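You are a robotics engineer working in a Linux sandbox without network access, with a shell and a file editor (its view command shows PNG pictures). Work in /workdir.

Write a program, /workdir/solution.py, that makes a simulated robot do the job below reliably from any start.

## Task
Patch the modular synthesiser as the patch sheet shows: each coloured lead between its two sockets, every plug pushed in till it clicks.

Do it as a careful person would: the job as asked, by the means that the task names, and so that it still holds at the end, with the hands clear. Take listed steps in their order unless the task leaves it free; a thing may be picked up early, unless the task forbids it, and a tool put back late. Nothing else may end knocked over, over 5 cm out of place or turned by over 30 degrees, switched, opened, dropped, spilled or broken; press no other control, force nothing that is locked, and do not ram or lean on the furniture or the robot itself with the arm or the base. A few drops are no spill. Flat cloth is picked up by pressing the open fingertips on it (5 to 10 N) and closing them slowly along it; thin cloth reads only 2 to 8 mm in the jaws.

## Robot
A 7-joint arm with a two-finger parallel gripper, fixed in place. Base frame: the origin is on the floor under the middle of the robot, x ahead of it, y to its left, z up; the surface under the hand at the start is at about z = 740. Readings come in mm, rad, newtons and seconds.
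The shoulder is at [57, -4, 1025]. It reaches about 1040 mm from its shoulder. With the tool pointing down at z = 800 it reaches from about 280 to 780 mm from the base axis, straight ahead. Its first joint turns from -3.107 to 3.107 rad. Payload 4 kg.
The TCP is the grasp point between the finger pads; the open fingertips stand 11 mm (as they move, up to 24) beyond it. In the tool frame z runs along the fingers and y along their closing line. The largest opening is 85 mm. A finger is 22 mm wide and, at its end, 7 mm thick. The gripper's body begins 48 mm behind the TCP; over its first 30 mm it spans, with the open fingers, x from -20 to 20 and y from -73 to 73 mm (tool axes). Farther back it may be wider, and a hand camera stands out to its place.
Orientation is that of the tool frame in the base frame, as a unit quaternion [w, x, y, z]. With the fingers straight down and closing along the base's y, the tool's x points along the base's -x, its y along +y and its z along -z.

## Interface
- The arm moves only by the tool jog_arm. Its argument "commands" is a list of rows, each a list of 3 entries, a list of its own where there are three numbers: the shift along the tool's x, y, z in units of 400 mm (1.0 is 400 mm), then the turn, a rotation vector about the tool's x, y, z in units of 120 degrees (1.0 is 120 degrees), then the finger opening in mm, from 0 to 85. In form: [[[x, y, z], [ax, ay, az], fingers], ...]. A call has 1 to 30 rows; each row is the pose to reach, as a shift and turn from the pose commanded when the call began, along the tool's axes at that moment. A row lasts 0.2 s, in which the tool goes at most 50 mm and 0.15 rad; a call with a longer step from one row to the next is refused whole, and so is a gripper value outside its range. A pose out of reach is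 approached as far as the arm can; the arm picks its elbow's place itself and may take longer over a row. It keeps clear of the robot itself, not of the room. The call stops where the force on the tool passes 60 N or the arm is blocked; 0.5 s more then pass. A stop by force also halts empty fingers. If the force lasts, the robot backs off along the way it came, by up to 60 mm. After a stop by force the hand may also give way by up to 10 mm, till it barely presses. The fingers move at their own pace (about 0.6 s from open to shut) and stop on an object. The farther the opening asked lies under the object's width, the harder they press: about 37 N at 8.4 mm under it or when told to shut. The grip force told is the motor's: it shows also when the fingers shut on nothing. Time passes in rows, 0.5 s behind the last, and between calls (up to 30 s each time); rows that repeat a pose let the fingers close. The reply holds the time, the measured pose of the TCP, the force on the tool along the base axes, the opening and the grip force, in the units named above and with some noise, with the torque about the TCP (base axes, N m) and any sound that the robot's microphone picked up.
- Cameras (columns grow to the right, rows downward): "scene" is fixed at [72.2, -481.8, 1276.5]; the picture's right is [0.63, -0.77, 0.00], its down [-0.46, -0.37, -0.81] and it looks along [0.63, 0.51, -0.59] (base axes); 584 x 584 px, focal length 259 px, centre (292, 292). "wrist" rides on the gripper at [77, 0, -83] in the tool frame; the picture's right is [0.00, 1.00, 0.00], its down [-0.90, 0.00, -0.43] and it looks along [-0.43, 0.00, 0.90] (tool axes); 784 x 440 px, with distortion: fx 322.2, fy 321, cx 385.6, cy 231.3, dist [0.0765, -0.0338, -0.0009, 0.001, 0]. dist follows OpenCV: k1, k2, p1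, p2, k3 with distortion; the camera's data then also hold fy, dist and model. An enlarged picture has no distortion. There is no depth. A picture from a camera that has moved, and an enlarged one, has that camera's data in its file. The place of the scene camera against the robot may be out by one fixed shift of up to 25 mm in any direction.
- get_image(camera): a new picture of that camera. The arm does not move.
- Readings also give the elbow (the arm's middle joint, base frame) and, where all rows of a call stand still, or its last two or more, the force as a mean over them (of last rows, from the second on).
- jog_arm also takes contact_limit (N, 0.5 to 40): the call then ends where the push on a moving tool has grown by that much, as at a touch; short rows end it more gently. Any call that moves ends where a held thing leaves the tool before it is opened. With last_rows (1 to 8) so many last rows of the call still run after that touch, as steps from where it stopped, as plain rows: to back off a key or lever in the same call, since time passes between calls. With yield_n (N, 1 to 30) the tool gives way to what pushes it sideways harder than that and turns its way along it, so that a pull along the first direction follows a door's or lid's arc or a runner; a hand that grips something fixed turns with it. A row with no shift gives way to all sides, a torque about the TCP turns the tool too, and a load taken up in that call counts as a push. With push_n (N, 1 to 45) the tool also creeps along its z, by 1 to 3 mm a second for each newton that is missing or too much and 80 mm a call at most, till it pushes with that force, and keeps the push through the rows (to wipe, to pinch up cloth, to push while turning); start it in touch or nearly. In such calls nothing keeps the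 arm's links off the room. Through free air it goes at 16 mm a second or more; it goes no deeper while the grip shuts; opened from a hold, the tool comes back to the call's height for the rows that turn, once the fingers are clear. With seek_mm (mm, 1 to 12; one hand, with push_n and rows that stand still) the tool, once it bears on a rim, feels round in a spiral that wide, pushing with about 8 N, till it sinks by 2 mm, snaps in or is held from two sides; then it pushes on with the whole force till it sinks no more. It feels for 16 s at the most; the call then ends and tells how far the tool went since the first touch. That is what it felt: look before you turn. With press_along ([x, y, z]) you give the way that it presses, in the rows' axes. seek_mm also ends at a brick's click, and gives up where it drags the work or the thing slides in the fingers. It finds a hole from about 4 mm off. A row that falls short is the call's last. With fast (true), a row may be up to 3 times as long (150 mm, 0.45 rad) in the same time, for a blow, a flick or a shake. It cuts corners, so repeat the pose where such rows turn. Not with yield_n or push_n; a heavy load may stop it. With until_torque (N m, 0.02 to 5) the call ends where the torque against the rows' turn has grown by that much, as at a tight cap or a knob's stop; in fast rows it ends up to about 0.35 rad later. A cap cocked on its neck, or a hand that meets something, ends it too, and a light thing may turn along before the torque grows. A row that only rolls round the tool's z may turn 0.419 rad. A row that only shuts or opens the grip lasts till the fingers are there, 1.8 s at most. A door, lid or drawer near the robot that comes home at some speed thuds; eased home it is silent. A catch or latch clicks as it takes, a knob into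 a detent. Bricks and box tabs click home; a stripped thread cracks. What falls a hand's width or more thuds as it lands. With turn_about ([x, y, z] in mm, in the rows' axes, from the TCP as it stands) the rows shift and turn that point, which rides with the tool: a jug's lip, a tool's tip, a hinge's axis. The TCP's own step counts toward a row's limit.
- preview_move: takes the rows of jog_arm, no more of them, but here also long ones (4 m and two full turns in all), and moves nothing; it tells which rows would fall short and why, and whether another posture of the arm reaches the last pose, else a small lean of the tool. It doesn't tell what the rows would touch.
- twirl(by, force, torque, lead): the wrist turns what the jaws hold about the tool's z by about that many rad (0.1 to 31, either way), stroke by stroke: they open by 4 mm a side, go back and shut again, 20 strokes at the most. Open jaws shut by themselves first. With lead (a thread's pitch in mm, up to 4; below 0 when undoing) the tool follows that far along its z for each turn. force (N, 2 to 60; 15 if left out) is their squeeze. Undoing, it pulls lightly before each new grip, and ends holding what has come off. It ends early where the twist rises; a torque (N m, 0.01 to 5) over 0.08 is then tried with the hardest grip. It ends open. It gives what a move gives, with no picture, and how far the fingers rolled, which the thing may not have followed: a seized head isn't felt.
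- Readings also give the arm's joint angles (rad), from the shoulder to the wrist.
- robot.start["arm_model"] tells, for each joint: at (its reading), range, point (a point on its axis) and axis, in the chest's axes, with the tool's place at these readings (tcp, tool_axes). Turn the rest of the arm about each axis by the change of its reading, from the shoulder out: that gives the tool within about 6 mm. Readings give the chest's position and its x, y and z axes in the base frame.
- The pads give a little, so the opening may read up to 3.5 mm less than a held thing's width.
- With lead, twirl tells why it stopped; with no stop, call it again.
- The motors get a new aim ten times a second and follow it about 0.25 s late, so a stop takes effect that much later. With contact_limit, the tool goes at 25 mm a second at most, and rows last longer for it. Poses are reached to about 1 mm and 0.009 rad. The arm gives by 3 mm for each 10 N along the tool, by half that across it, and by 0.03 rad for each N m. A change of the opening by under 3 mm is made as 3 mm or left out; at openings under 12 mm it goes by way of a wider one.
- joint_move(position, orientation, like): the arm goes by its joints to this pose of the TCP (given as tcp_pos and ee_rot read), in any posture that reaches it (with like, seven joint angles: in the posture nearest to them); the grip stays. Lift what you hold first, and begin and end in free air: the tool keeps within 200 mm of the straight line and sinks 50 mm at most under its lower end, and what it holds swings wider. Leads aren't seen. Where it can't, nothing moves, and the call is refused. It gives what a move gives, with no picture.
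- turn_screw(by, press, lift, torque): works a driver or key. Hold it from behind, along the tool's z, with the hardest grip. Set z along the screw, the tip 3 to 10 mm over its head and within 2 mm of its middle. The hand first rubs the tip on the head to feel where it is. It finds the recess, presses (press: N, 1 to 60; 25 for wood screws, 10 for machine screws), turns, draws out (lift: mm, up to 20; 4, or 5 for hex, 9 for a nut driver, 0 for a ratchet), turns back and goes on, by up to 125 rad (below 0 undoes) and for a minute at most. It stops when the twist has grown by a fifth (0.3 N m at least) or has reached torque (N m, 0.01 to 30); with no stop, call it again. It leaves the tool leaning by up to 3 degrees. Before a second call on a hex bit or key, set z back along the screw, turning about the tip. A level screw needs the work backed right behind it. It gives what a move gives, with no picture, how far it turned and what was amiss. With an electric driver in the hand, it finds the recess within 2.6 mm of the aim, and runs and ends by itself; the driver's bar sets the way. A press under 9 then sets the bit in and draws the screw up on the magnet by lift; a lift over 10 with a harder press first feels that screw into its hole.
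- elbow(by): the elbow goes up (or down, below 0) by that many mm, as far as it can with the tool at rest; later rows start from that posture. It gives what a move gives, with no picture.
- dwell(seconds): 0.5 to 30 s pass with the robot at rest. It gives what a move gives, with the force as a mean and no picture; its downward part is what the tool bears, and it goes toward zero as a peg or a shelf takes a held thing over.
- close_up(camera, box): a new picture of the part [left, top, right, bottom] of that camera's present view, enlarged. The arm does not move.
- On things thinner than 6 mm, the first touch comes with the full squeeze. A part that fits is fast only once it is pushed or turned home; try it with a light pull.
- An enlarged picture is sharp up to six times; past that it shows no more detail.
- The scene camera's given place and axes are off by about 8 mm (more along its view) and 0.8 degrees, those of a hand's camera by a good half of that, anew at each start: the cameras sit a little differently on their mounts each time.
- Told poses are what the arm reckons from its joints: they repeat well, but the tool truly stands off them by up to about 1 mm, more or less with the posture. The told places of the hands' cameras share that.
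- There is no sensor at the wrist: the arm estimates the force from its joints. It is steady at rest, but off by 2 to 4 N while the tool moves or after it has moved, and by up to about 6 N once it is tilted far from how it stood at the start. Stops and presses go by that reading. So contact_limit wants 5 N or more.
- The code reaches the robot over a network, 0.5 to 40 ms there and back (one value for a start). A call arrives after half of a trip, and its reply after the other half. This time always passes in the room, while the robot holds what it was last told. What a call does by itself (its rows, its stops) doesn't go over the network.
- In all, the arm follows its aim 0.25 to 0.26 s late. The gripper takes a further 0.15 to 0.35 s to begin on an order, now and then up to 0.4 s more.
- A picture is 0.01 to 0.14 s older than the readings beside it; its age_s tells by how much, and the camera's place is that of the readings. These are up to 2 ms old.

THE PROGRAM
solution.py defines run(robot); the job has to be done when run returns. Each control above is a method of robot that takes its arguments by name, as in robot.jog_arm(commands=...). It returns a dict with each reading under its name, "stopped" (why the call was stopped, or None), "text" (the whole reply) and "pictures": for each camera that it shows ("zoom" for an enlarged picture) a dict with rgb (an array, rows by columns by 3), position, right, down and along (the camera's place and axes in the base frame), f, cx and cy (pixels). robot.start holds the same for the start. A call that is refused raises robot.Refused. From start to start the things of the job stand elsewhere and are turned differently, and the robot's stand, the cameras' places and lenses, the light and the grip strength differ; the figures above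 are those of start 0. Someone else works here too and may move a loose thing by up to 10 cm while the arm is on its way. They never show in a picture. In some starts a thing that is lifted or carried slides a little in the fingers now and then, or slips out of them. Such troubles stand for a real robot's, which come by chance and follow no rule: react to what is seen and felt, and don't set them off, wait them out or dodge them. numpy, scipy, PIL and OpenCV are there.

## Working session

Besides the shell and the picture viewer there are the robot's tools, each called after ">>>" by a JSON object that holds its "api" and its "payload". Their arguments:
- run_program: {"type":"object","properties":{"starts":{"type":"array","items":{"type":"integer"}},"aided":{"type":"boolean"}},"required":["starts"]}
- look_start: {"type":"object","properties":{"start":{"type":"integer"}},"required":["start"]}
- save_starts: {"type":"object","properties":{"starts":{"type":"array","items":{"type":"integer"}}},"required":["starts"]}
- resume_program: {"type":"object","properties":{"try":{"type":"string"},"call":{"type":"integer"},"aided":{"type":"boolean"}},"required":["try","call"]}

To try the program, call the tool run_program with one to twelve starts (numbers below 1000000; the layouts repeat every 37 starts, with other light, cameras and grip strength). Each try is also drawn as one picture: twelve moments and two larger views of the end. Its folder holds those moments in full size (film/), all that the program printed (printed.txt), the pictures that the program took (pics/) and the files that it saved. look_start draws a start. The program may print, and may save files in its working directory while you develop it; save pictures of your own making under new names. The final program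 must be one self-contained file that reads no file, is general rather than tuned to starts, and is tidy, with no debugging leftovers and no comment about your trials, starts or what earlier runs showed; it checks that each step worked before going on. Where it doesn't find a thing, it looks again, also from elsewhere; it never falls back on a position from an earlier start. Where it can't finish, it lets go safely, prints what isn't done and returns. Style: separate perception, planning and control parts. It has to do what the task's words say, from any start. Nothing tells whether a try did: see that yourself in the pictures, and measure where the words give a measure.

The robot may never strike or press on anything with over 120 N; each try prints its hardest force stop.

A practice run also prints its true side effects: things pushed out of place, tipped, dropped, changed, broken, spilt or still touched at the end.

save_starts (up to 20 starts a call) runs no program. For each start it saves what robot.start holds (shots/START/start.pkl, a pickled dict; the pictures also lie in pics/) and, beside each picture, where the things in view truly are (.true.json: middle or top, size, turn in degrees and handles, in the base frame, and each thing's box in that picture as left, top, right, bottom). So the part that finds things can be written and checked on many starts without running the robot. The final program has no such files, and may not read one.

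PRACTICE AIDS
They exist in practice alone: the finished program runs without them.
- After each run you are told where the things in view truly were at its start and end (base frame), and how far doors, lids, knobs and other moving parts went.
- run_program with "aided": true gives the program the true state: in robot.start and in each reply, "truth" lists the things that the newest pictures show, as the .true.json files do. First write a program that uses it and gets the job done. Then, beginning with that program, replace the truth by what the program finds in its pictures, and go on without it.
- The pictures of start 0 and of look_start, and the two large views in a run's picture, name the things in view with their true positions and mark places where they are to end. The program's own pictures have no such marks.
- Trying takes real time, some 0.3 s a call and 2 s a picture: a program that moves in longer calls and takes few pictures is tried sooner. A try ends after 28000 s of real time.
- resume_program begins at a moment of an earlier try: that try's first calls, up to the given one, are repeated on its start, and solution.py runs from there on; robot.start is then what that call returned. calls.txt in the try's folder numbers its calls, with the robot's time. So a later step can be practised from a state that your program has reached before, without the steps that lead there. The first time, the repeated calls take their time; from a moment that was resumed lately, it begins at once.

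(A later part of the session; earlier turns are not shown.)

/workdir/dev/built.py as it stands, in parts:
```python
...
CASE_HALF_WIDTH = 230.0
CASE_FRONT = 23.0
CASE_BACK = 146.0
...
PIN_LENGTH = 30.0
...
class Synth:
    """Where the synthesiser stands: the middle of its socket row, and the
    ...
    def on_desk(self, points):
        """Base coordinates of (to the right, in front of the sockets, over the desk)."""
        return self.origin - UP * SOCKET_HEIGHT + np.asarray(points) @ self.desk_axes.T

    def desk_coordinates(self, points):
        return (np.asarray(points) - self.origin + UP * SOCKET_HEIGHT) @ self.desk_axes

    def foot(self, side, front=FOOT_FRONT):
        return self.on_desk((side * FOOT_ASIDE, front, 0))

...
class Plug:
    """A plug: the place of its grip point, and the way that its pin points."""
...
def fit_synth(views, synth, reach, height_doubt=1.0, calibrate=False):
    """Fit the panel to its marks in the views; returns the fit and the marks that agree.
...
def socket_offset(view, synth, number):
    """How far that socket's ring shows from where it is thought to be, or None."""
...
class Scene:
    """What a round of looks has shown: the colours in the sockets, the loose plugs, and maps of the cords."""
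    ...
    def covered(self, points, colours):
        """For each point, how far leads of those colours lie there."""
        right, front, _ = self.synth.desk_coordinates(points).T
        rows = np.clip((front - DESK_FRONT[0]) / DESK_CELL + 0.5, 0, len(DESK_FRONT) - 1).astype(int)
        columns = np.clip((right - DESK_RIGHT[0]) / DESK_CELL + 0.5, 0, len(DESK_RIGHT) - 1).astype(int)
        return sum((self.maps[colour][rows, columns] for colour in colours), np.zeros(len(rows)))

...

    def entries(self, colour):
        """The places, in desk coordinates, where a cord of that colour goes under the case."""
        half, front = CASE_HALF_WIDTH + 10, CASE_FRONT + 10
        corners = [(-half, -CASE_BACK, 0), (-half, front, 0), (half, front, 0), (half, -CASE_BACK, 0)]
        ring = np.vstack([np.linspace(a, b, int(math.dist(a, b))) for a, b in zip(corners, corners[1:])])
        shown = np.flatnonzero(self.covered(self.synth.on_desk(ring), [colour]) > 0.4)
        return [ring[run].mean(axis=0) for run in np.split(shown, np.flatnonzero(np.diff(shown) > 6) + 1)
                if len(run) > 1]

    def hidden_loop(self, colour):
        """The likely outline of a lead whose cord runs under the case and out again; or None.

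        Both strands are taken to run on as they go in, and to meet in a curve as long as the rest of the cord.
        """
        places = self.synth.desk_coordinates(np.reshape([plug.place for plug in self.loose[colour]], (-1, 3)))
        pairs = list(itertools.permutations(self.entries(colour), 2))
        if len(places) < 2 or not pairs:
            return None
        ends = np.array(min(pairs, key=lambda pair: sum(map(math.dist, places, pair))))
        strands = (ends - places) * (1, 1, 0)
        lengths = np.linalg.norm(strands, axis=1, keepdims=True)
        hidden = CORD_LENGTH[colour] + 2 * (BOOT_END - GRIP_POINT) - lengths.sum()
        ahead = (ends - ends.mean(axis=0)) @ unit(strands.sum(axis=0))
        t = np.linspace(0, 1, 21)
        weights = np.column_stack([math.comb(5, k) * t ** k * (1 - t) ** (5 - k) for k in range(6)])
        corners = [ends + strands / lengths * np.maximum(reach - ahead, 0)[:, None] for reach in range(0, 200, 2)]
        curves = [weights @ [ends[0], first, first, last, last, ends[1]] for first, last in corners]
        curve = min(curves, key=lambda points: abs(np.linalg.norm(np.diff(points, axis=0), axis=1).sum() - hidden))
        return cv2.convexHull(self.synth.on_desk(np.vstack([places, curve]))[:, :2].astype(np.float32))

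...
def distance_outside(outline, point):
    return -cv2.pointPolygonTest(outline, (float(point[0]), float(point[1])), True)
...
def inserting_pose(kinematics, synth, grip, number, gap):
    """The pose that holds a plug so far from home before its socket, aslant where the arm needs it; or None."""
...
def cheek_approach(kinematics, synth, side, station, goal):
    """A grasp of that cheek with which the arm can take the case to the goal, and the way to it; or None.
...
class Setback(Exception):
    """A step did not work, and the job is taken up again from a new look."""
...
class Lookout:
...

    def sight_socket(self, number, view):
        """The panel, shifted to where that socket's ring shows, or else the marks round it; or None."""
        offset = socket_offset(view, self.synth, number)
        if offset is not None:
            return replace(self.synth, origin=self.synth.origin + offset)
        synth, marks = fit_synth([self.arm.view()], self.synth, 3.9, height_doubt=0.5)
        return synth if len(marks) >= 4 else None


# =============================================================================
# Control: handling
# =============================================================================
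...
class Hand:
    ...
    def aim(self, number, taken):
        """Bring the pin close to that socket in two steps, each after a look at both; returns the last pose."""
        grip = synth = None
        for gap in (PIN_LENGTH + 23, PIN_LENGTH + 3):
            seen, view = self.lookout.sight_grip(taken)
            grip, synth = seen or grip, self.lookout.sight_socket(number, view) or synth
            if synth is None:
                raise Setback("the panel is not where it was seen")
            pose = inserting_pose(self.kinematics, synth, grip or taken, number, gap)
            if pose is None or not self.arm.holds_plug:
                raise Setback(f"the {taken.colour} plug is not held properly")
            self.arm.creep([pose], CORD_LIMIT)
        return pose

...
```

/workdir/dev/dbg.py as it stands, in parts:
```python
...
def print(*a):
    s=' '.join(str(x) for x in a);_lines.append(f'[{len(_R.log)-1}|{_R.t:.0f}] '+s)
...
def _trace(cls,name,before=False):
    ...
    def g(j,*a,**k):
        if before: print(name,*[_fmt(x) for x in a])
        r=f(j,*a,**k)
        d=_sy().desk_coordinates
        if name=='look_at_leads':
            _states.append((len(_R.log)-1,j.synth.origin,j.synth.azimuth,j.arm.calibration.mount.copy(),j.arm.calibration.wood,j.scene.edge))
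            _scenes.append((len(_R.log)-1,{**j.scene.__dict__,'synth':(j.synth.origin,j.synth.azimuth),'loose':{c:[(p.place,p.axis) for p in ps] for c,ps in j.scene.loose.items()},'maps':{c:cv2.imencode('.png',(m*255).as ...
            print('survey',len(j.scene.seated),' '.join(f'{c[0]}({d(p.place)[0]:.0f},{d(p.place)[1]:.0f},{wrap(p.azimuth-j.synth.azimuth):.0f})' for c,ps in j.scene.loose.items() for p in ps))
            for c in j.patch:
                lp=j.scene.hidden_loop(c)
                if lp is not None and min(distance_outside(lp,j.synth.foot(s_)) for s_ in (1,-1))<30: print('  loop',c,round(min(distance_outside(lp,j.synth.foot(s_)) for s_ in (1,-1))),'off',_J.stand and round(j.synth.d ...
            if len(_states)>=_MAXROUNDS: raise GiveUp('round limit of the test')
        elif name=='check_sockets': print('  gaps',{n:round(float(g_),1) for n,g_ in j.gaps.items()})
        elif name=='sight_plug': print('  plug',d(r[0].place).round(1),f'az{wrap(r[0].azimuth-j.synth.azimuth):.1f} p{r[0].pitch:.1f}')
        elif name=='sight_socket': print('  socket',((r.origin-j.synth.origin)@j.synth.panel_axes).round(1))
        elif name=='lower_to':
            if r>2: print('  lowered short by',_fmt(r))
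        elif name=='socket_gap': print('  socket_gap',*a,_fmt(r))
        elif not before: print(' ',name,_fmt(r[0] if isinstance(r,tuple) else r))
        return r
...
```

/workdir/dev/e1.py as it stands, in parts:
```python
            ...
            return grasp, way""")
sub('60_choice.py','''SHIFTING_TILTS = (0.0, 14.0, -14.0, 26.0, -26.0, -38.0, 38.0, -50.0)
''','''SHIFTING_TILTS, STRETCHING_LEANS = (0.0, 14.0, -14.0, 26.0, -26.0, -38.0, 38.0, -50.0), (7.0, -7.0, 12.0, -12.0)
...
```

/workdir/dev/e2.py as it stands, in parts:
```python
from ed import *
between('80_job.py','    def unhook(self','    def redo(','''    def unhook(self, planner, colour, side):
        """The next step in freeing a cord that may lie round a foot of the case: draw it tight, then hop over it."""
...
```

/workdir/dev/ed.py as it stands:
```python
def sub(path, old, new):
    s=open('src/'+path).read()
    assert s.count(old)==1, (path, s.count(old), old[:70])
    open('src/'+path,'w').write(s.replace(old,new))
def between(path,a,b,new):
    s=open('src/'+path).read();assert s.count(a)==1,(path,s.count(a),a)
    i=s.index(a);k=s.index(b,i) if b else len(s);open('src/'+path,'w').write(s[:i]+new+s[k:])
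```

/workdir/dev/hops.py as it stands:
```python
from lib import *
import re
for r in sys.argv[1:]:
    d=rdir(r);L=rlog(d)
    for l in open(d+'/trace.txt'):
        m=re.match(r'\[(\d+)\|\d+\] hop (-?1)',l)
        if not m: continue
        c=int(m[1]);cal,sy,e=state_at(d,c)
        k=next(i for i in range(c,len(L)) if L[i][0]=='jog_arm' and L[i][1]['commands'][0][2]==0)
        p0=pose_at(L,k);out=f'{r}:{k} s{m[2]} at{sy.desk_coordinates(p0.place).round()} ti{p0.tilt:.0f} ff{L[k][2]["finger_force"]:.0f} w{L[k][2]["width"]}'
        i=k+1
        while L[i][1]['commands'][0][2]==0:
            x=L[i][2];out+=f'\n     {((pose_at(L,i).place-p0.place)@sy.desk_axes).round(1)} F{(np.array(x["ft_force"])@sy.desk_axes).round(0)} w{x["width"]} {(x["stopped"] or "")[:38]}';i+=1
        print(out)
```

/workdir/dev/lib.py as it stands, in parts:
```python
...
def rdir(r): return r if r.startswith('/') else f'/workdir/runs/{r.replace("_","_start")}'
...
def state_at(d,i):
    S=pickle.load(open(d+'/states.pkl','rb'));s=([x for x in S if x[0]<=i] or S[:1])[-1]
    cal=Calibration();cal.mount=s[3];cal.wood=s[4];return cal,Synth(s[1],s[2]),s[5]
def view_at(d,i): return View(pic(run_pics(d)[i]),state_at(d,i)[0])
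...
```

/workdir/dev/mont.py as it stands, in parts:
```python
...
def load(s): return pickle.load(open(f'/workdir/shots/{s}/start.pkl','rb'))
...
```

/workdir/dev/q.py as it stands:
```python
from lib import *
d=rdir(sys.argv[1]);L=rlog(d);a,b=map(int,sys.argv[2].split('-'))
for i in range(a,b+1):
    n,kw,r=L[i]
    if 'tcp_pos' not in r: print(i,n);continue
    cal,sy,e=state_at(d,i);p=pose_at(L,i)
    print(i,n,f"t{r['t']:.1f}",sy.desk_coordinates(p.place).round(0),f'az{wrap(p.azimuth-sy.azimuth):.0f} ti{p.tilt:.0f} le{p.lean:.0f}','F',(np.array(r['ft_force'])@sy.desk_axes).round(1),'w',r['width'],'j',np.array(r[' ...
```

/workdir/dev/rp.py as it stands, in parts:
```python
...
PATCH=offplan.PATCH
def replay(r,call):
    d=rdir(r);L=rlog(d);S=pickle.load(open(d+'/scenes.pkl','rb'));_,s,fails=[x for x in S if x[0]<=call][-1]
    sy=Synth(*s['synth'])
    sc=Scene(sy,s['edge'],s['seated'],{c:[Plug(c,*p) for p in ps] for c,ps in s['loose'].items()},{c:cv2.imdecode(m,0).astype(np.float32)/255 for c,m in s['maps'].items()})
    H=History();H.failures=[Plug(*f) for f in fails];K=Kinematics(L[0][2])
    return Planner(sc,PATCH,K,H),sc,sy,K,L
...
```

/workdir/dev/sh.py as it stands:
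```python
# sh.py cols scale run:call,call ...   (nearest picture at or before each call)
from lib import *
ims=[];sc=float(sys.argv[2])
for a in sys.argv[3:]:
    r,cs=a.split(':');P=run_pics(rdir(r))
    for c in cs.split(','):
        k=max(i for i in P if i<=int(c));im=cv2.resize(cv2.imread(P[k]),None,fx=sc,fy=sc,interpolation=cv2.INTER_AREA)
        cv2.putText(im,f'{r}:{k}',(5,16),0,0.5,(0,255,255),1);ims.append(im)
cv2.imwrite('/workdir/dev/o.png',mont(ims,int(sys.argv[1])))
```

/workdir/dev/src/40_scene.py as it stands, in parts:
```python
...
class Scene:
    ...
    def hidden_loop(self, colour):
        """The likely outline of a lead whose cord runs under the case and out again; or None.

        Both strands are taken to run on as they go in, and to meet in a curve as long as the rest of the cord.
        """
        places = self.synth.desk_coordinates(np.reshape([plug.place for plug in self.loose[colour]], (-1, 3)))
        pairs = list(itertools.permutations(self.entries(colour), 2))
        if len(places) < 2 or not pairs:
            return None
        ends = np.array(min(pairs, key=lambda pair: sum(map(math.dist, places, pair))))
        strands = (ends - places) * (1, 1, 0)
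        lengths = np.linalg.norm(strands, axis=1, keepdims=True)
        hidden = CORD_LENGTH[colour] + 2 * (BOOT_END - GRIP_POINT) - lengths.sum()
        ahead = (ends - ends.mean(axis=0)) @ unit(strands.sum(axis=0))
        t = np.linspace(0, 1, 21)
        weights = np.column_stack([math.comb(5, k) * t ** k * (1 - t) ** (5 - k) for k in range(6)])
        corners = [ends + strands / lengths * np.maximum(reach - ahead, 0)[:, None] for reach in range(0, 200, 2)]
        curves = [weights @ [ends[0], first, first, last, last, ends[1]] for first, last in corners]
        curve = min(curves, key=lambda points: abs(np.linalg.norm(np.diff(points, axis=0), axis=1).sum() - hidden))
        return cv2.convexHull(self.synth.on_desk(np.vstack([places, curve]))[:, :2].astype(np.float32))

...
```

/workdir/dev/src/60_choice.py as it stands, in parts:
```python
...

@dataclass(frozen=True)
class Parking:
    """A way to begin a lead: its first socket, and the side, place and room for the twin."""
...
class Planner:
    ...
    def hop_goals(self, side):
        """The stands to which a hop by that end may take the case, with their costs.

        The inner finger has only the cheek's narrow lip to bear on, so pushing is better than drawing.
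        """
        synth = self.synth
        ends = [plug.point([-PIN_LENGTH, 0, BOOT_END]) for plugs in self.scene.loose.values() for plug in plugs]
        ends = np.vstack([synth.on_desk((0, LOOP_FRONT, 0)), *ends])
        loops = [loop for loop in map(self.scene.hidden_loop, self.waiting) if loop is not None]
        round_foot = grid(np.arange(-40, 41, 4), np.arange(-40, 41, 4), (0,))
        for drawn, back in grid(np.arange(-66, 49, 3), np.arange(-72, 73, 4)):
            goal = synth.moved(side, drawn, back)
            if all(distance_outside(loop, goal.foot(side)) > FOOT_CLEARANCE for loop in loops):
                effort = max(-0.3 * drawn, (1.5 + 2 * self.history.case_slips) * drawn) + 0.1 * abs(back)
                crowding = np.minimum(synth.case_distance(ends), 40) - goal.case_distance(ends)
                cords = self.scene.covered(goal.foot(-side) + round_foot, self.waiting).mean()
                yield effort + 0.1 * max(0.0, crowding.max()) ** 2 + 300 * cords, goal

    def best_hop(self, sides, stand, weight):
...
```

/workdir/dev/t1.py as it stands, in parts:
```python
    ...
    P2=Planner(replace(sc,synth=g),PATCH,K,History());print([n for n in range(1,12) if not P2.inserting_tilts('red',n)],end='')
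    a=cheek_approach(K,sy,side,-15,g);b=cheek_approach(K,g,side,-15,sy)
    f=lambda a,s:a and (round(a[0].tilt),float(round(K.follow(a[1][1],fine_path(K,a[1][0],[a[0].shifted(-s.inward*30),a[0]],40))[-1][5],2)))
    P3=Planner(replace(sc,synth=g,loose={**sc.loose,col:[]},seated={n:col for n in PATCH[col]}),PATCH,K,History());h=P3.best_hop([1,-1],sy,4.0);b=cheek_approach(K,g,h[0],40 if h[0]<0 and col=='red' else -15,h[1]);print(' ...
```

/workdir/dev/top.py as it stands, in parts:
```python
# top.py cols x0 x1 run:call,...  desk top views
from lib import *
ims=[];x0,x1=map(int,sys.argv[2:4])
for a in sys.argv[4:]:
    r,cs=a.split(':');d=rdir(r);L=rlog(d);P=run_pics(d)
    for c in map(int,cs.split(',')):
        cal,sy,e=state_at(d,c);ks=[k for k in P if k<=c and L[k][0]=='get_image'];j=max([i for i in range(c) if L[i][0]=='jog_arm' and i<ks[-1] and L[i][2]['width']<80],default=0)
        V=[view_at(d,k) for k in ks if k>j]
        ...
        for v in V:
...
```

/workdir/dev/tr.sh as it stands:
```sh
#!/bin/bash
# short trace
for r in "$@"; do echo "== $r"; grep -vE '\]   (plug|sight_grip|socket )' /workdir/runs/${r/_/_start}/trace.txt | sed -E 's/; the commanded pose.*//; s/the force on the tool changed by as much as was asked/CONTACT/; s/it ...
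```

```bash
cd /workdir/dev; cp -r src src_v8; sed -i "s/elif name=='sight_socket': print('  socket',((r/elif name=='sight_socket': print('  socket',r and ((r/" dbg.py; ./tr.sh 033_129 033_167 033_162 | cut -c1-150 | head -120
```

```text
== 033_129
[20|77]   loop red -26 off None
[20|77] unhook  red 1
[20|77] hop 1 [-46 22.] [-45 -14.]
[24|87]  ~ CONTACT
[36|139]   loop red 24 off 35
[36|139]   loop green 10 off 35
[36|139] make blue@[142 78 7.] az-64 tilt14.0 f0 l0 -> 6 park[-268 100.] turn64 bend1 
[67|237] make blue@[-197 111 7.] az68 tilt18.0 f0 l0 -> 4 turn-68 
[101|344]   loop red 23 off 35
[101|344]   loop green 9 off 35
[101|344] make green@[-190 148 7.] az159 tilt18.0 f0 l0 -> 7 park[268 84.] turn-159 draw[-313 362.] bend-1 
[118|393]  ~ CONTACT
[118|393] bring_back
[121|397] Setback: CONTACT
[131|428]   loop red 27 off 35
[131|428]   loop green 4 off 35
[131|428] unhook  green -1
[131|428] hop -1 [ 30 -10.] [30 -6.]
[135|443]  ~ CONTACT
[148|482]   loop red 11 off 17
[148|482]   loop green 21 off 17
[148|482] make green@[-173 159 7.] az154 tilt18.0 f0 l0 -> 10 park[376 67.] turn-154 draw[-393 332.] bend1 
[177|580] make green@[312 76 7.] az-83 tilt18.0 f0 l0 -> 7 turn83 
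[206|662]   loop red 10 off 17
[206|662] make red@[230 97 7.] az-165 tilt0.0 f0 l0 -> [348 -12 7.] turn0 
[223|704]  ~ CONTACT
[223|704] bring_back
[226|708] Setback: CONTACT
[236|743]   loop red 6 off 16
[236|743] unhook  red 1
[236|743] hop 1 [-22 1.] [-22 -7.]
[240|752]  ~ CONTACT
[252|802]   loop red 30 off 30
[252|802] make red@[286 73 7.] az-159 tilt0.0 f0 l0 -> [329 31 7.] turn-40 
[277|875]   loop red 19 off 30
[277|875] make red@[332 46 7.] az-169 tilt18.0 f0 l0 -> 5 park[-304 100.] turn169 draw[539 100.] bend1 
[310|985] make red@[-61 78 7.] az18 tilt14.0 f0 l0 -> 1 turn-18 
[332|1036]  ~ CONTACT
[342|1061] make yellow@[-365 108 7.] az-164 tilt18.0 f0 l0 -> 8 park[364 66.] turn-196 bend1 
[355|1104]  ~ CONTACT
[355|1104]   lowered short by 11.6
[383|1196] make yellow@[277 87 7.] az-62 tilt18.0 f0 l0 -> 2 turn62 
[412|1282] make purple@[477 16 7.] az-157 tilt18.0 f0 l0 -> 9 park[340 70.] turn157 bend1 
[443|1373] make purple@[281 95 7.] az-62 tilt18.0 f0 l0 -> 11 turn62 
[468|1436] Patched: red 1 to 5, yellow 2 to 8, blue 4 to 6, green 7 to 10, purple 9 to 11
== 033_167
[18|65]   loop red 26 off None
[18|65]   loop green -20 off None
[18|65] unhook  green -1
[18|65] hop -1 [ 55 -18.] [56 14.]
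[22|89]  ~ CONTACT
[24|95]  ~ the held thing left the tool
[24|95] Setback: the end of the case did not stay lifted
[34|146] make blue@[ 31 134 7.] az-117 tilt18.0 f0 l0 -> 4 park[160 100.] turn117 bend1 
[65|240] make blue@[ 85 106 7.] az-64 tilt18.0 f0 l0 -> 6 turn64 
[98|327] make green@[-179 82 7.] az176 tilt0.0 f0 l0 -> [-184 141 7.] turn0 
[127|428] make green@[-186 136 7.] az176 tilt18.0 f0 l0 -> 7 park[268 100.] turn-176 draw[-312 319.] bend1 
[140|465]  ~ CONTACT
[140|465] bring_back
[143|469] Setback: CONTACT
[153|496] make green@[-323 35 7.] az149 tilt18.0 f0 l0 -> 7 park[-232 100.] turn-149 draw[-184 400.] bend-1 
[166|530]  ~ CONTACT
[166|530] bring_back
[169|536] Setback: CONTACT
[179|562]   loop green 2 off 41
[179|562] unhook  green -1
[179|562] hop -1 [-10 0.] [ -9 -32.]
[187|598]  ~ CONTACT
[199|625]   loop green 12 off 37
[199|625] make purple@[420 66 7.] az156 tilt14.0 f0 l0 -> 9 park[340 100.] turn-156 bend1 
[230|717] make purple@[281 102 7.] az-61 tilt18.0 f0 l0 -> 11 turn61 
[267|805]   loop green 13 off 37
[267|805] make green@[-330 121 7.] az130 tilt18.0 f0 l0 -> 10 park[376 100.] turn-130 draw[-88 349.] bend-1 
[312|981] make green@[322 92 7.] az-71 tilt18.0 f0 l0 -> 7 turn71 
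[353|1094] make red@[233 91 7.] az-175 tilt14.0 f0 l0 -> 5 park[-304 100.] turn175 draw[498 151.] bend1 
[364|1124] Setback: the fingers shut to 24.0 mm on the red plug
[374|1152] make yellow@[-429 181 7.] az-171 tilt18.0 f0 l0 -> 2 park[-472 100.] turn171 bend-1 
[409|1264] make yellow@[-407 113 7.] az72 tilt18.0 f0 l0 -> 8 turn-72 
[442|1358] make red@[257 88 7.] az-180 tilt18.0 f0 l0 -> 1 park[-448 100.] turn180 draw[495 150.] bend1 
[471|1452] make red@[-280 107 7.] az72 tilt18.0 f0 l0 -> 5 turn-72 
[490|1499]  ~ went: [23.0, 0.2, -15.2] | heard: snap
[497|1512] Patched: red 1 to 5, yellow 2 to 8, blue 4 to 6, green 7 to 10, purple 9 to 11
== 033_162
[18|54]   loop red -11 off None
[18|54] unhook  red 1
[18|54] hop 1 [-36 35.] [-33 -9.]
[22|76]  ~ CONTACT
[34|120]   loop red 24 off 27
[34|120] make blue@[77 94 7.] az-72 tilt18.0 f0 l0 -> 6 park[-268 100.] turn72 bend-1 
[61|196] make blue@[-197 115 7.] az67 tilt18.0 f0 l0 -> 4 turn-67 
[90|258]   loop red 25 off 27
[90|258] make red@[271 69 7.] az-171 tilt18.0 f0 l0 -> 5 park[-304 100.] turn171 draw[496 109.] bend1 
[119|351] make red@[-91 109 7.] az100 tilt18.0 f0 l0 -> 1 turn-100 
[140|400] Traceback (most recent call last):
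  File "solution.py", line 2649, in run
    try: _run(_R)
         ~~~~^^^^
  File "solution.py", line 2575, in run
    job.work()
    ~~~~~~~~^^
  File "solution.py", line 2563, in work
    self.one_step(thorough)
    ~~~~~~~~~~~~~^^^^^^^^^^
  File "solution.py", line 2545, in one_step
    return self.finish_lead(begun[0], planner, thorough)
           ~~~~~~~~~~~~~~~~^^^^^^^^^^^^^^^^^^^^^^^^^^^^^
  File "solution.py", line 2512, in finish_lead
    self.attempt(move, planner)
    ~~~~~~~~~~~~^^^^^^^^^^^^^^^
  File "solution.py", line 2499, in attempt
    self.hand.make(move, planner)
    ~~~~~~~~~~~~~~^^^^^^^^^^^^^^^
  File "solution.py", line 2615, in g
    r=f(j,*a,**k)
  File "solution.py", line 2347, in make
    self.insert(move.socket, taken)
    ~~~~~~~~~~~^^^^^^^^^^^^^^^^^^^^
  File "solution.py", line 2294, in insert
    pose = self.aim(number, grip)
```

```bash
cd /workdir/dev; for r in 209 210 212 215; do echo == $r; ./tr.sh 033_$r | grep -B3 -A2 Setback | cut -c1-150; done; sed -n 1,141p src/20_panel.py | grep -A32 'def socket_offset'
```

```text
== 209
[139|493] make blue@[ 72 105 7.] az-60 tilt0.0 f0 l0 -> [ 16 125 7.] turn-40 
[163|554] make blue@[ 22 130 7.] az-68 tilt14.0 f1 l0 -> [ 78 110 7.] turn-40 
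[187|618] make blue@[ 78 119 7.] az-68 tilt-50.0 f0 l0 -> [ 22 139 7.] turn-40 
[191|632] Setback: the blue plug is not where it was seen
[199|658] make blue@[ 78 119 7.] az-68 tilt0.0 f0 l0 -> [ 19 108 7.] turn-40 
[223|716] Setback: the other blue plug cannot be taken
[229|735] unplug 4 0.1 
[235|763]  ~ heard: pop
== 210
[78|254] make green@[-230 115 7.] az-179 tilt18.0 f0 l0 -> 7 park[268 100.] turn-181 draw[-532 209.] bend1 
[95|303]  ~ CONTACT
[95|303] bring_back
[98|307] Setback: CONTACT
[108|339] make green@[-285 104 7.] az-178 tilt18.0 f0 l0 -> 10 park[376 100.] turn-182 draw[-500 186.] bend-1 
[141|463] make green@[227 128 7.] az-73 tilt18.0 f0 l0 -> 7 turn73 
== 212
[134|432] make green@[176 116 7.] az-63 tilt18.0 f0 l0 -> 10 turn63 
[163|489] make red@[189 183 7.] az140 tilt18.0 f0 l0 -> 5 park[-304 100.] turn-140 bend-1 
[191|571] make red@[-230 109 7.] az64 tilt18.0 f0 l0 -> 1 turn-64 
[195|598] Setback: joint_move was refused: it found no way there; nothing moved
[205|639] make red@[-231 109 7.] az65 tilt18.0 f0 l0 -> 1 turn-65 
[242|744] make purple@[449 145 7.] az164 tilt14.0 f0 l0 -> 9 park[340 100.] turn-164 bend-1 
== 215
[108|323] make green@[-111 163 7.] az-173 tilt18.0 f0 l0 -> 7 park[268 100.] turn173 draw[-159 426.] bend1 
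[121|353]  ~ CONTACT
[121|353] bring_back
[124|357] Setback: CONTACT
[127|365]  ~ CONTACT
[137|393] make green@[-157 170 7.] az-169 tilt18.0 f0 l0 -> 7 park[-232 100.] turn169 draw[-186 409.] bend-1 
def socket_offset(view, synth, number):
    """How far that socket's ring shows from where it is thought to be, or None."""
    for mark, pixel in zip(*match_marks(view, synth, 6)):
        if np.array_equal(mark, RINGS[number - 1]):
            ray, away = view.rays([pixel])[0], synth.socket(number) - view.place
            return ray * (away @ synth.inward) / (ray @ synth.inward) - away
    return None


def find_synth(view, known=None):
    """The synthesiser as one picture shows it, or None.

    A known place is tried first; its height is then taken as measured.
    """
    socket_z = known.origin[2] if known else NOMINAL_DESK_Z + SOCKET_HEIGHT
    height_doubt = 0.3 if known else 10.0

    def guesses():
        if known:
            yield known
        yield from guess_synths(view, socket_z)

    for guess in guesses():
        synth, _ = fit_synth([view], guess, 9, height_doubt)
        synth, marks = fit_synth([view], synth, 3.5, height_doubt)
        if count_of(LAMPS, marks) >= 3 and len(marks) >= 9:
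            return synth
    return None
```

```bash
cd /workdir/dev; grep -E '^\[13[4-9]|^\[140' ../runs/033_start162/trace.txt | head -8; python q.py 033_167 361-364 | cut -c1-200; rm -f o.png; python sh.py 2 0.9 033_162:139,140 033_167:33,361
```

```text
[136|387]   sight_grip [ 8.   0.5 16.5] th2.0
[139|400]   sight_grip [ 9.9  0.9 17. ] th18.9
[140|400] Traceback (most recent call last):
361 jog_arm t1113.5 [238. 126.  56.] az-173 ti14 le0 F [ 0.2  1.5 -0.8] w 23.6 j [-0.57  0.9  -0.34  1.38 -2.73 -1.16 -2.91] {} 5 
362 jog_arm t1115.9 [238. 125.  27.] az-173 ti14 le-0 F [-0.8  1.2 -0.2] w 23.6 j [-0.58  0.95 -0.33  1.38 -2.73 -1.11 -2.91] {'contact_limit': 7.0} 6 
363 jog_arm t1118.1 [234.  90.  27.] az-174 ti14 le0 F [0.2 2.2 0. ] w 24.0 j [-0.52  1.   -0.32  1.25 -2.74 -1.18 -2.92] {'contact_limit': 14.0} 3 
364 jog_arm t1123.8 [234.  90.  27.] az-174 ti14 le0 F [ 0.4  1.4 -0.8] w 24.0 j [-0.52  1.   -0.32  1.25 -2.74 -1.18 -2.92] {} 2 
```

View /workdir/dev/o.png

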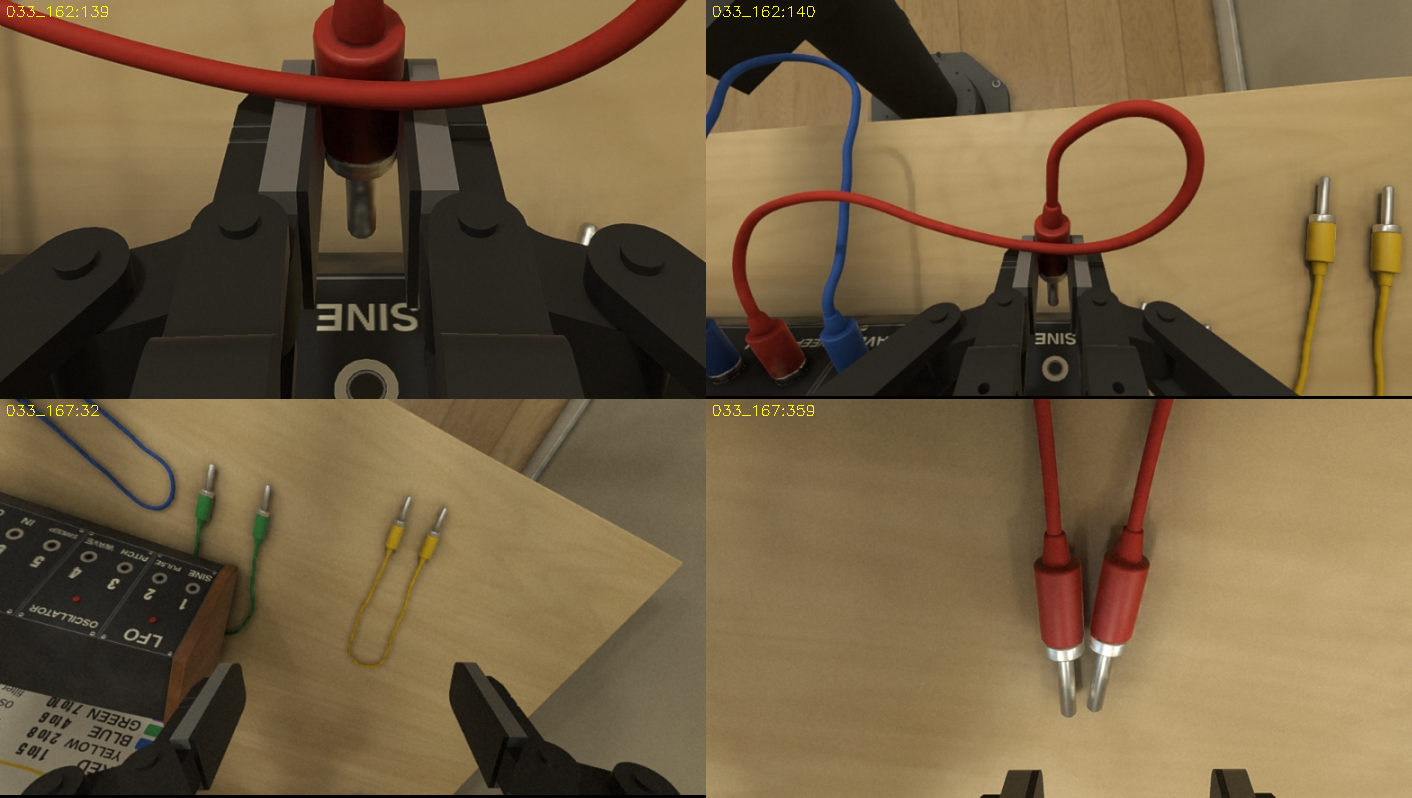

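```bash
cd /workdir/dev; python - <<'E'
from rp import *
for r,cs in (('033_167',(34,98,127,153,179,199,267)),('033_210',(78,108)),('033_215',(108,137)),('033_129',(36,101,131,148))):
  for c in cs:
    P,sc,sy,K,L=replay(r,c);lp=sc.hidden_loop('green')
    print(r,c,[e[:2].round().tolist() for e in sc.entries('green')],[sy.desk_coordinates(p.place)[:2].round().tolist() for p in sc.loose['green']],None if lp is None else round(distance_outside(lp,sy.foot(-1))))
E
python hops.py 033_167 033_129; rm -f o.png; python top.py 2 -480 0 033_167:34,127 033_210:78 033_215:108 033_129:101 033_167:179
```

```text
033_167 34 [[-175.0, 33.0]] [[-179.0, 82.0], [-246.0, 83.0]] None
033_167 98 [[-175.0, 33.0]] [[-246.0, 83.0], [-179.0, 82.0]] None
033_167 127 [[-175.0, 33.0]] [[-186.0, 136.0], [-255.0, 67.0]] None
033_167 153 [[-159.0, 33.0]] [[-191.0, 143.0], [-323.0, 35.0]] None
033_167 179 [[-213.0, 33.0], [-122.0, 33.0]] [[-329.0, 65.0], [-98.0, 60.0]] 2
033_167 199 [[-201.0, 33.0], [-120.0, 33.0]] [[-330.0, 121.0], [-70.0, 85.0]] 12
033_167 267 [[-201.0, 33.0], [-119.0, 33.0]] [[-330.0, 121.0], [-70.0, 85.0]] 13
033_210 78 [[-240.0, -59.0], [-229.0, 33.0]] [[-277.0, 116.0], [-230.0, 115.0]] 39
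033_210 108 [[-240.0, -62.0], [-240.0, 28.0]] [[-235.0, 109.0], [-285.0, 104.0]] 46
033_215 108 [[-181.0, 33.0], [-123.0, 33.0]] [[-111.0, 163.0], [-157.0, 169.0]] 9
033_215 137 [[-181.0, 33.0]] [[-157.0, 170.0], [-110.0, 161.0]] None
033_129 36 [[-240.0, 10.0], [-188.0, 33.0]] [[-190.0, 148.0], [-148.0, 163.0]] 10
033_129 101 [[-240.0, 10.0], [-187.0, 33.0]] [[-190.0, 148.0], [-148.0, 164.0]] 9
033_129 131 [[-228.0, 33.0], [-183.0, 33.0]] [[-148.0, 157.0], [-189.0, 148.0]] 4
033_129 148 [[-240.0, 1.0], [-203.0, 33.0]] [[-173.0, 159.0], [-211.0, 150.0]] 21
033_167:23 s-1 at[-222.   27.   58.] ti-55 ff31 w13.9
     [60.8 10.2  7.4] F[ 2. -0.  4.] w0.0 stopped in row 20: the held thing left
033_167:188 s-1 at[-222.   28.   58.] ti55 ff32 w13.9
     [-12.2 -35.2   2.3] F[ 0. -0. -6.] w13.9 
033_129:25 s1 at[220.  17.  74.] ti5 ff38 w14.0
     [-42.7  26.4   1. ] F[  7.  -0. -15.] w14.0 
033_129:136 s-1 at[-224.   28.   58.] ti-55 ff39 w14.0
     [20.9  2.   2.9] F[-9.  8.  2.] w14.0 
033_129:241 s1 at[220.  17.  73.] ti5 ff39 w14.0
     [-16.1   4.2  -2.3] F[  9.   1. -21.] w14.0 
```

View /workdir/dev/o.png

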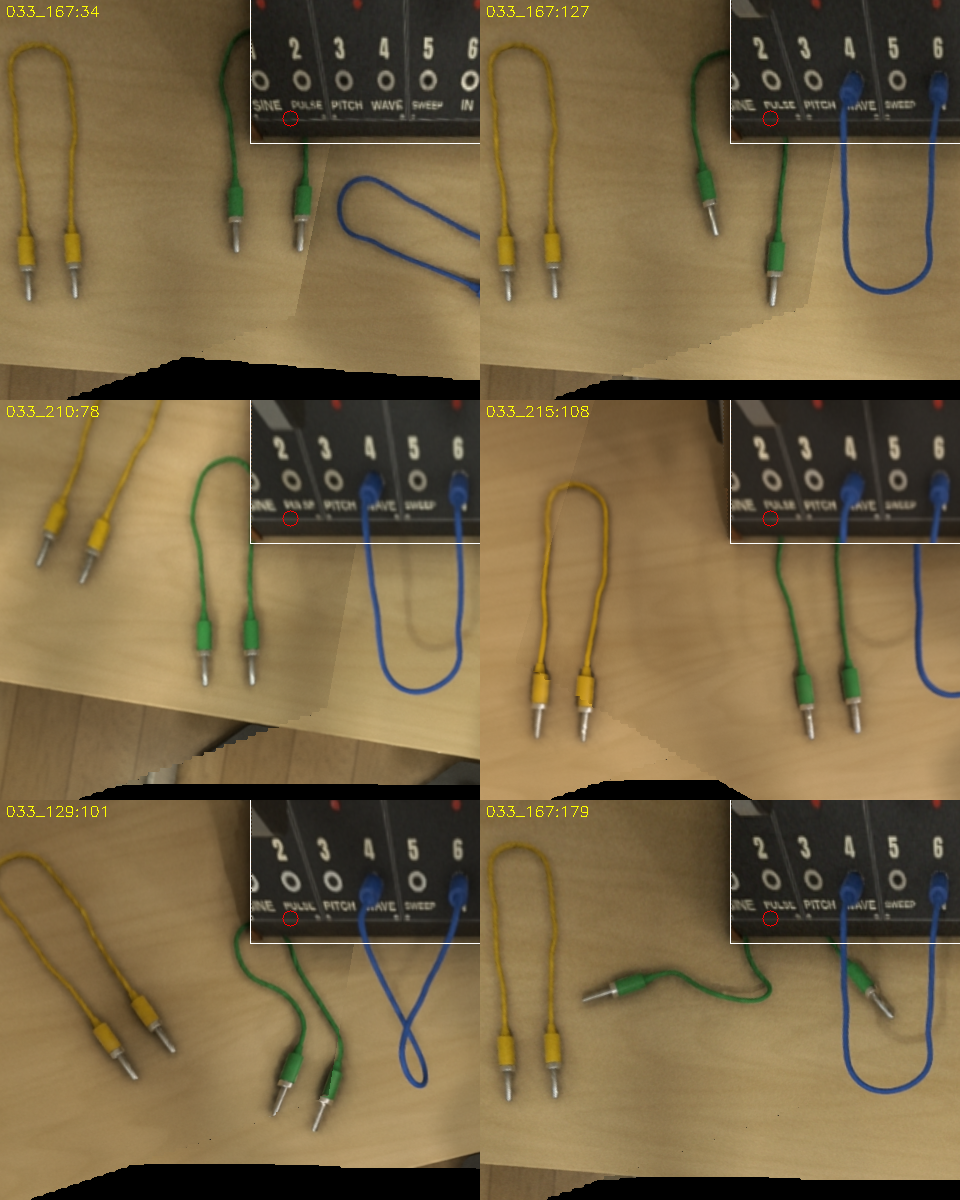

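```bash
cd /workdir/dev; cat src/34_desk.py; grep -n -A22 'def lead_share\|def lead_likeness\|def likeness' src/10_view.py | head -50; rm -f o.png; python - <<'E'
from rp import *
ims=[]
for r,c in (('033_167',34),('033_167',127),('033_167',153),('033_215',137)):
    P,sc,sy,K,L=replay(r,c)
    R,F=np.meshgrid(np.arange(-400,-60,.7),np.arange(-160,200,.7));pts=sy.on_desk(np.stack([R,F,0*R],-1).reshape(-1,3))
    m=(sc.covered(pts,['green']).reshape(R.shape)*255).astype(np.uint8);im=cv2.cvtColor(m,cv2.COLOR_GRAY2BGR)
    cv2.rectangle(im,(int((400-230)/.7),int(14/.7)),(900,int(183/.7)),(0,0,255),1);ims.append(im)
cv2.imwrite('o.png',np.hstack(ims)[:, :])
E
```

```text
# =============================================================================
# Perception: the desk
# =============================================================================

DESK_CELL = 2.0
DESK_RIGHT, DESK_FRONT = np.arange(-660, 661, DESK_CELL), np.arange(-220, 401, DESK_CELL)


def desk_grid(height):
    """The desk coordinates of the cells of a map, at that height."""
    right, front = np.meshgrid(DESK_RIGHT, DESK_FRONT)
    return np.stack([right, front, np.full_like(right, height)], axis=-1)


def hidden_by_synth(view, synth, points):
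    """Whether the case, or the room that seated plugs take, lies between the camera and the points."""
    points = np.asarray(points)
    rise = np.arange(4.0, CASE_HEIGHT, 8).reshape(-1, *[1] * points.ndim)
    line = points + (view.place - points) * rise / np.maximum(view.place[2] - points[..., 2:], 1)
    along, slope, outward = np.moveaxis((line - synth.origin) @ synth.panel_axes, -1, 0)
    seated = (np.abs(along) < MODULE_EDGES[-1]) & (np.abs(slope) < 9) & (outward < BODY_BACK)
    return np.any((synth.case_distance(line) < 2) | seated, axis=0)


def well_seen(view, synth, points):
    """Whether the points of the desk are in the picture, unhidden, and not seen at a slant."""
    sight = view.place - points
    steep = sight[..., 2] > 0.55 * np.linalg.norm(sight, axis=-1)
    return view.shows(points, border=4) & steep & ~hidden_by_synth(view, synth, points)


def front_edge(views, synth, inside):
    """The desk's front edge, as a point on it and its outward normal.

    It is the line beyond the inside points along which all views show a step.
    """
    cells = synth.on_desk(desk_grid(0.0))
    steps, seen = 0.0, 0.0
    for view in views:
        shown = view.shows(cells, border=6)
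        shade = cv2.GaussianBlur(np.log(view.sample(view.grey, cells) + 8), (0, 0), sigmaX=4, sigmaY=0.7)
        steps = steps + shown * np.minimum(np.abs(np.gradient(shade, axis=0)) / 0.04, 1)
        seen = seen + shown
    inside = synth.desk_coordinates(inside)
    columns = np.arange(len(DESK_RIGHT))
    best = (0.45, 0.0, inside[:, 1].max())
    for slope in np.arange(-0.3, 0.3, 0.004):
        fronts = np.arange((inside[:, 1] - slope * inside[:, 0]).max() - 10, DESK_FRONT[-1], DESK_CELL)
        rows = np.rint((fronts[:, None] + slope * DESK_RIGHT - DESK_FRONT[0]) / DESK_CELL).astype(int)
        within = (rows >= 0) & (rows < len(DESK_FRONT))
        rows = rows * within
        support = (steps[rows, columns] * within).sum(axis=1) / ((seen[rows, columns] * within).sum(axis=1) + 100)
        if len(fronts):
            best = max(best, (support.max(), slope, fronts[support.argmax()]))
    _, slope, front = best
    return synth.on_desk((0, front, 0)), synth.desk_axes @ unit((-slope, 1, 0))


def lead_maps(views, synth):
    """For each colour, a map of the desk of where it shows; each cell is taken from the nearest view of it."""
    cells = synth.on_desk(desk_grid(3.0))
    coarse = cells[::4, ::4]
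    nearness = []
    for view in views:
        seen = cv2.resize(well_seen(view, synth, coarse).astype(np.float32), cells.shape[1::-1]) > 0.9
        seen &= blur(view.sample(view.grey, cells), 4) > 0.35 * np.percentile(view.grey, 75)
        nearness.append(seen / np.linalg.norm(cells - view.place, axis=-1))
    nearest, seen = np.argmax(nearness, axis=0), np.max(nearness, axis=0) > 0
    return {colour: seen * np.choose(nearest, [view.sample(view.colour(colour), cells) for view in views])
            for colour in LEAD_CHROMA}
```

View /workdir/dev/o.png

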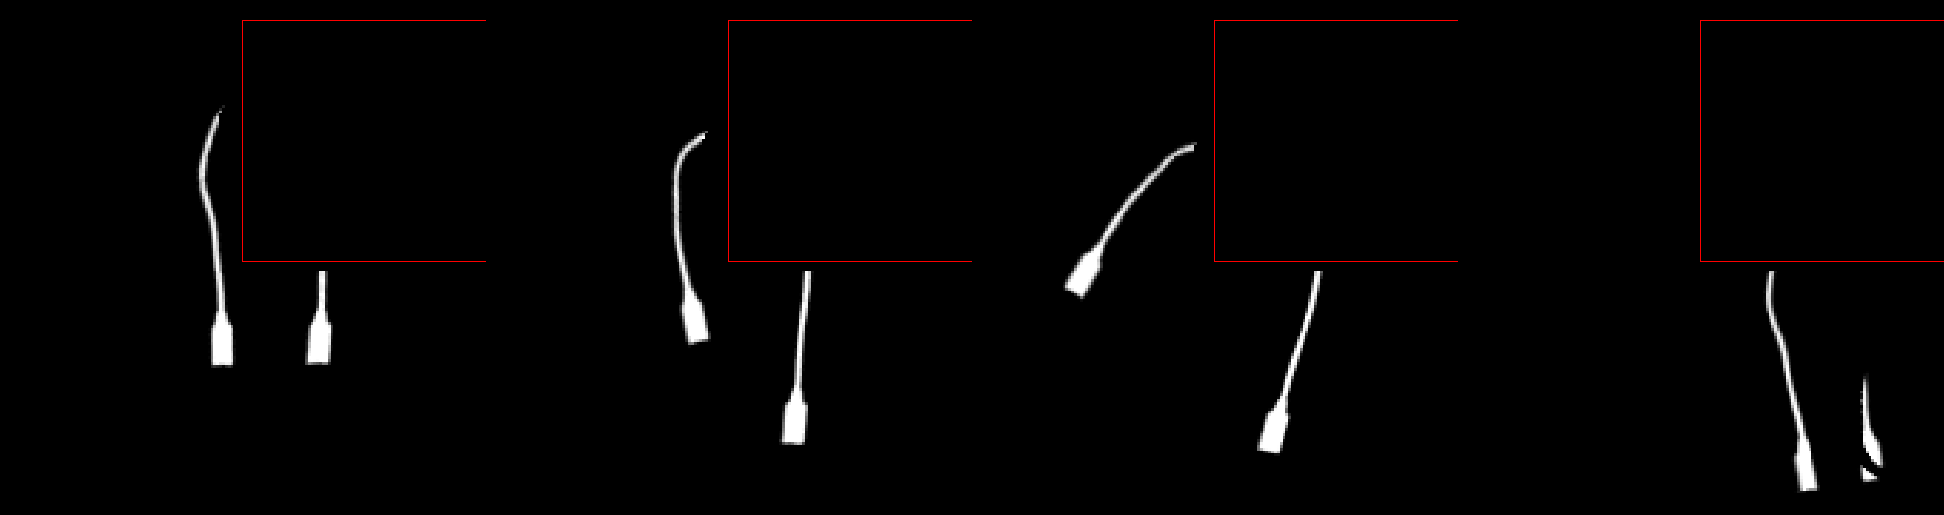

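```bash
cd /workdir/dev; python - <<'E'
from ed import *
between('40_scene.py','    def entries(','    def hidden_loop(','''    def crossings(self, colour, margin):
        """The places, in desk coordinates, where a cord of that colour comes within that margin of the case."""
        half, front = CASE_HALF_WIDTH + margin, CASE_FRONT + margin
        corners = [(-half, -CASE_BACK, 0), (-half, front, 0), (half, front, 0), (half, -CASE_BACK, 0)]
        ring = np.vstack([np.linspace(a, b, int(math.dist(a, b))) for a, b in zip(corners, corners[1:])])
        shown = np.flatnonzero(self.covered(self.synth.on_desk(ring), [colour]) > 0.4)
        return [ring[run].mean(axis=0) for run in np.split(shown, np.flatnonzero(np.diff(shown) > 6) + 1)
                if len(run) > 1]

    def entries(self, colour):
        """Where a cord of that colour goes under the case; a second strand may be lost in the case's shadow."""
        places = self.crossings(colour, 10)
        return max(places, self.crossings(colour, 22), key=len) if len(places) == 1 else places

''')
between('80_job.py','    def sight_socket(','\n\n# ====','''    def sight_socket(self, number, view):
        """The panel, shifted to where that socket's ring shows, or else the marks round it; or None."""
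        offset = socket_offset(view, self.synth, number)
        if offset is None:
            view = self.arm.view()
            offset = socket_offset(view, self.synth, number)
        if offset is not None:
            return replace(self.synth, origin=self.synth.origin + offset)
        synth, marks = fit_synth([view], self.synth, 3.9, height_doubt=0.5)
        return synth if len(marks) >= 4 else None
''')
sub('80_job.py','''            if synth is None:
                raise Setback("the panel is not where it was seen")
            pose = inserting_pose(self.kinematics, synth, grip or taken, number, gap)
''','''            if synth is None and gap < PIN_LENGTH + 10:
                raise Setback("the panel is not where it was seen")
            pose = inserting_pose(self.kinematics, synth or self.synth, grip or taken, number, gap)
''')
E
python - <<'E'
from rp import *
import built
n=0
for d in sorted(glob.glob('/workdir/runs/0[23]*')):
    try: S=pickle.load(open(d+'/scenes.pkl','rb'))
    except Exception: continue
    if int(d.split('/')[-1][:3])<22: continue
    for c,s,f in S:
        sy=Synth(*s['synth'])
        sc=Scene(sy,s['edge'],s['seated'],{k:[Plug(k,*p) for p in ps] for k,ps in s['loose'].items()},{k:cv2.imdecode(m,0).astype(np.float32)/255 for k,m in s['maps'].items()})
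        for col in PATCH:
            if len(sc.loose[col])==2:
                n+=1
                a,b=sc.crossings(col,10),sc.crossings(col,22)
                if len(a)<2 and len(b)>=2:
                    ent=Scene.entries;Scene.entries=lambda s_,c_:b
                    lp=sc.hidden_loop(col);Scene.entries=ent
                    dd=round(min(distance_outside(lp,sy.foot(s_)) for s_ in (1,-1)))
                    if dd<25: print(d[-12:],c,col,len(a),len(b),dd)
print(n)
d=rdir('033_162');cal,sy,e=state_at(d,140);print(socket_offset(view_at(d,140),sy,1))
E
```

```text
/022_start28 50 green 1 2 22
/022_start29 55 green 1 2 0
/022_start77 104 green 1 2 -23
/022_start77 213 green 1 2 -51
023_start126 66 green 1 2 -19
023_start126 94 green 1 2 -18
023_start126 127 green 0 2 -20
023_start126 236 green 1 2 -14
023_start138 234 green 1 2 24
023_start138 325 green 1 2 24
033_start129 67 green 1 2 10
033_start129 177 red 1 2 10
033_start167 34 green 1 4 -18
033_start167 65 green 1 2 -12
033_start167 98 green 1 4 -19
033_start167 127 green 1 2 -16
033_start167 153 green 1 2 -36
033_start167 230 green 1 2 24
033_start212 106 green 1 2 18
1752
[-1.02  0.41 -0.72]
```

```bash
cd /workdir/dev; python - <<'E'
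from ed import *
between('40_scene.py','    def crossings(','    def hidden_loop(','''    def entries(self, colour, margin=10):
        """The places, in desk coordinates, where a cord of that colour comes within that margin of the case."""
        half, front = CASE_HALF_WIDTH + margin, CASE_FRONT + margin
        corners = [(-half, -CASE_BACK, 0), (-half, front, 0), (half, front, 0), (half, -CASE_BACK, 0)]
        ring = np.vstack([np.linspace(a, b, int(math.dist(a, b))) for a, b in zip(corners, corners[1:])])
        shown = np.flatnonzero(self.covered(self.synth.on_desk(ring), [colour]) > 0.4)
        return [ring[run].mean(axis=0) for run in np.split(shown, np.flatnonzero(np.diff(shown) > 6) + 1)
                if len(run) > 1]

''')
sub('40_scene.py','''        pairs = list(itertools.permutations(self.entries(colour), 2))
''','''        pairs = (list(itertools.permutations(self.entries(colour), 2))
                 or list(itertools.permutations(self.entries(colour, SHADOW_WIDTH), 2)))
''')
sub('40_scene.py','''@dataclass(frozen=True)
class Scene:''','''# So near to the case a cord may be lost in its shadow.
SHADOW_WIDTH = 22


@dataclass(frozen=True)
class Scene:''')
sub('60_choice.py','(1.5 + 2 * self.history.case_slips)','(1.0 + 2 * self.history.case_slips)')
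sub('60_choice.py','''                cords = self.scene.covered(goal.foot(-side) + round_foot, self.waiting).mean()
                yield effort + 0.1 * max(0.0, crowding.max()) ** 2 + 300 * cords, goal
''','''                cords = self.scene.covered(goal.foot(-side) + round_foot, self.waiting).mean()
                yield effort + 0.1 * max(0.0, crowding.max()) ** 2 + 500 * cords, goal
''')
E
python - <<'E'
s=open('/workdir/dev/t1.py').read()
s=s[:s.index('    P3=')]+"    print('  ',f(a,sy))\n"
s=s.replace("a=cheek_approach(K,sy,side,-15,g);b=cheek_approach(K,g,side,-15,sy)","a=cheek_approach(K,sy,side,-15,g)")
s=s.replace(s[s.index('    f=lambda'):s.index("    print('  ',f(a")],"    f=lambda a,s:a and round(a[0].tilt)\n")
open('/workdir/dev/t1.py','w').write(s)
E
./mk.sh; python t1.py
```

```text
2662 ../solution.py
028_151 green -1 foot moves [-14. -61.   0.] far [0. 0. 0.] middle 31 0.2 []   -55
028_161 green -1 foot moves [-14. -57.   0.] far [0. 0. 0.] middle 29 0.2 []   -42
028_162 red 1 foot moves [-34.  31.   0.] far [-19.  -8.   0.] middle 29 0.2 []   5
028_126 green -1 foot moves [-16. -74.   0.] far [0. 0. 0.] middle 38 0.2 []   55
028_129 red 1 foot moves [ 30. -70.   0.] far [15.  4.  0.] middle 40 0.1 []   18
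028_167 green -1 foot moves [-47. -39.   0.] far [-35.  10.   0.] middle 43 0.1 []   30
028_175 green -1 foot moves [-13. -53.   0.] far [0. 0. 0.] middle 27 0.2 []   42
```

```bash
cd /workdir/dev; sed -i 's/(1.0 + 2 \* self.history.case_slips)/(1.3 + 2 * self.history.case_slips)/' src/60_choice.py; ./mk.sh; python t1.py | grep -E '129|167|162'
```

```text
2662 ../solution.py
028_162 red 1 foot moves [-34.  31.   0.] far [-19.  -8.   0.] middle 29 0.2 []   5
028_129 red 1 foot moves [ 30. -70.   0.] far [15.  4.  0.] middle 40 0.2 []   18
028_167 green -1 foot moves [-45. -67.   0.] far [-29.   7.   0.] middle 48 0.1 []   30
```

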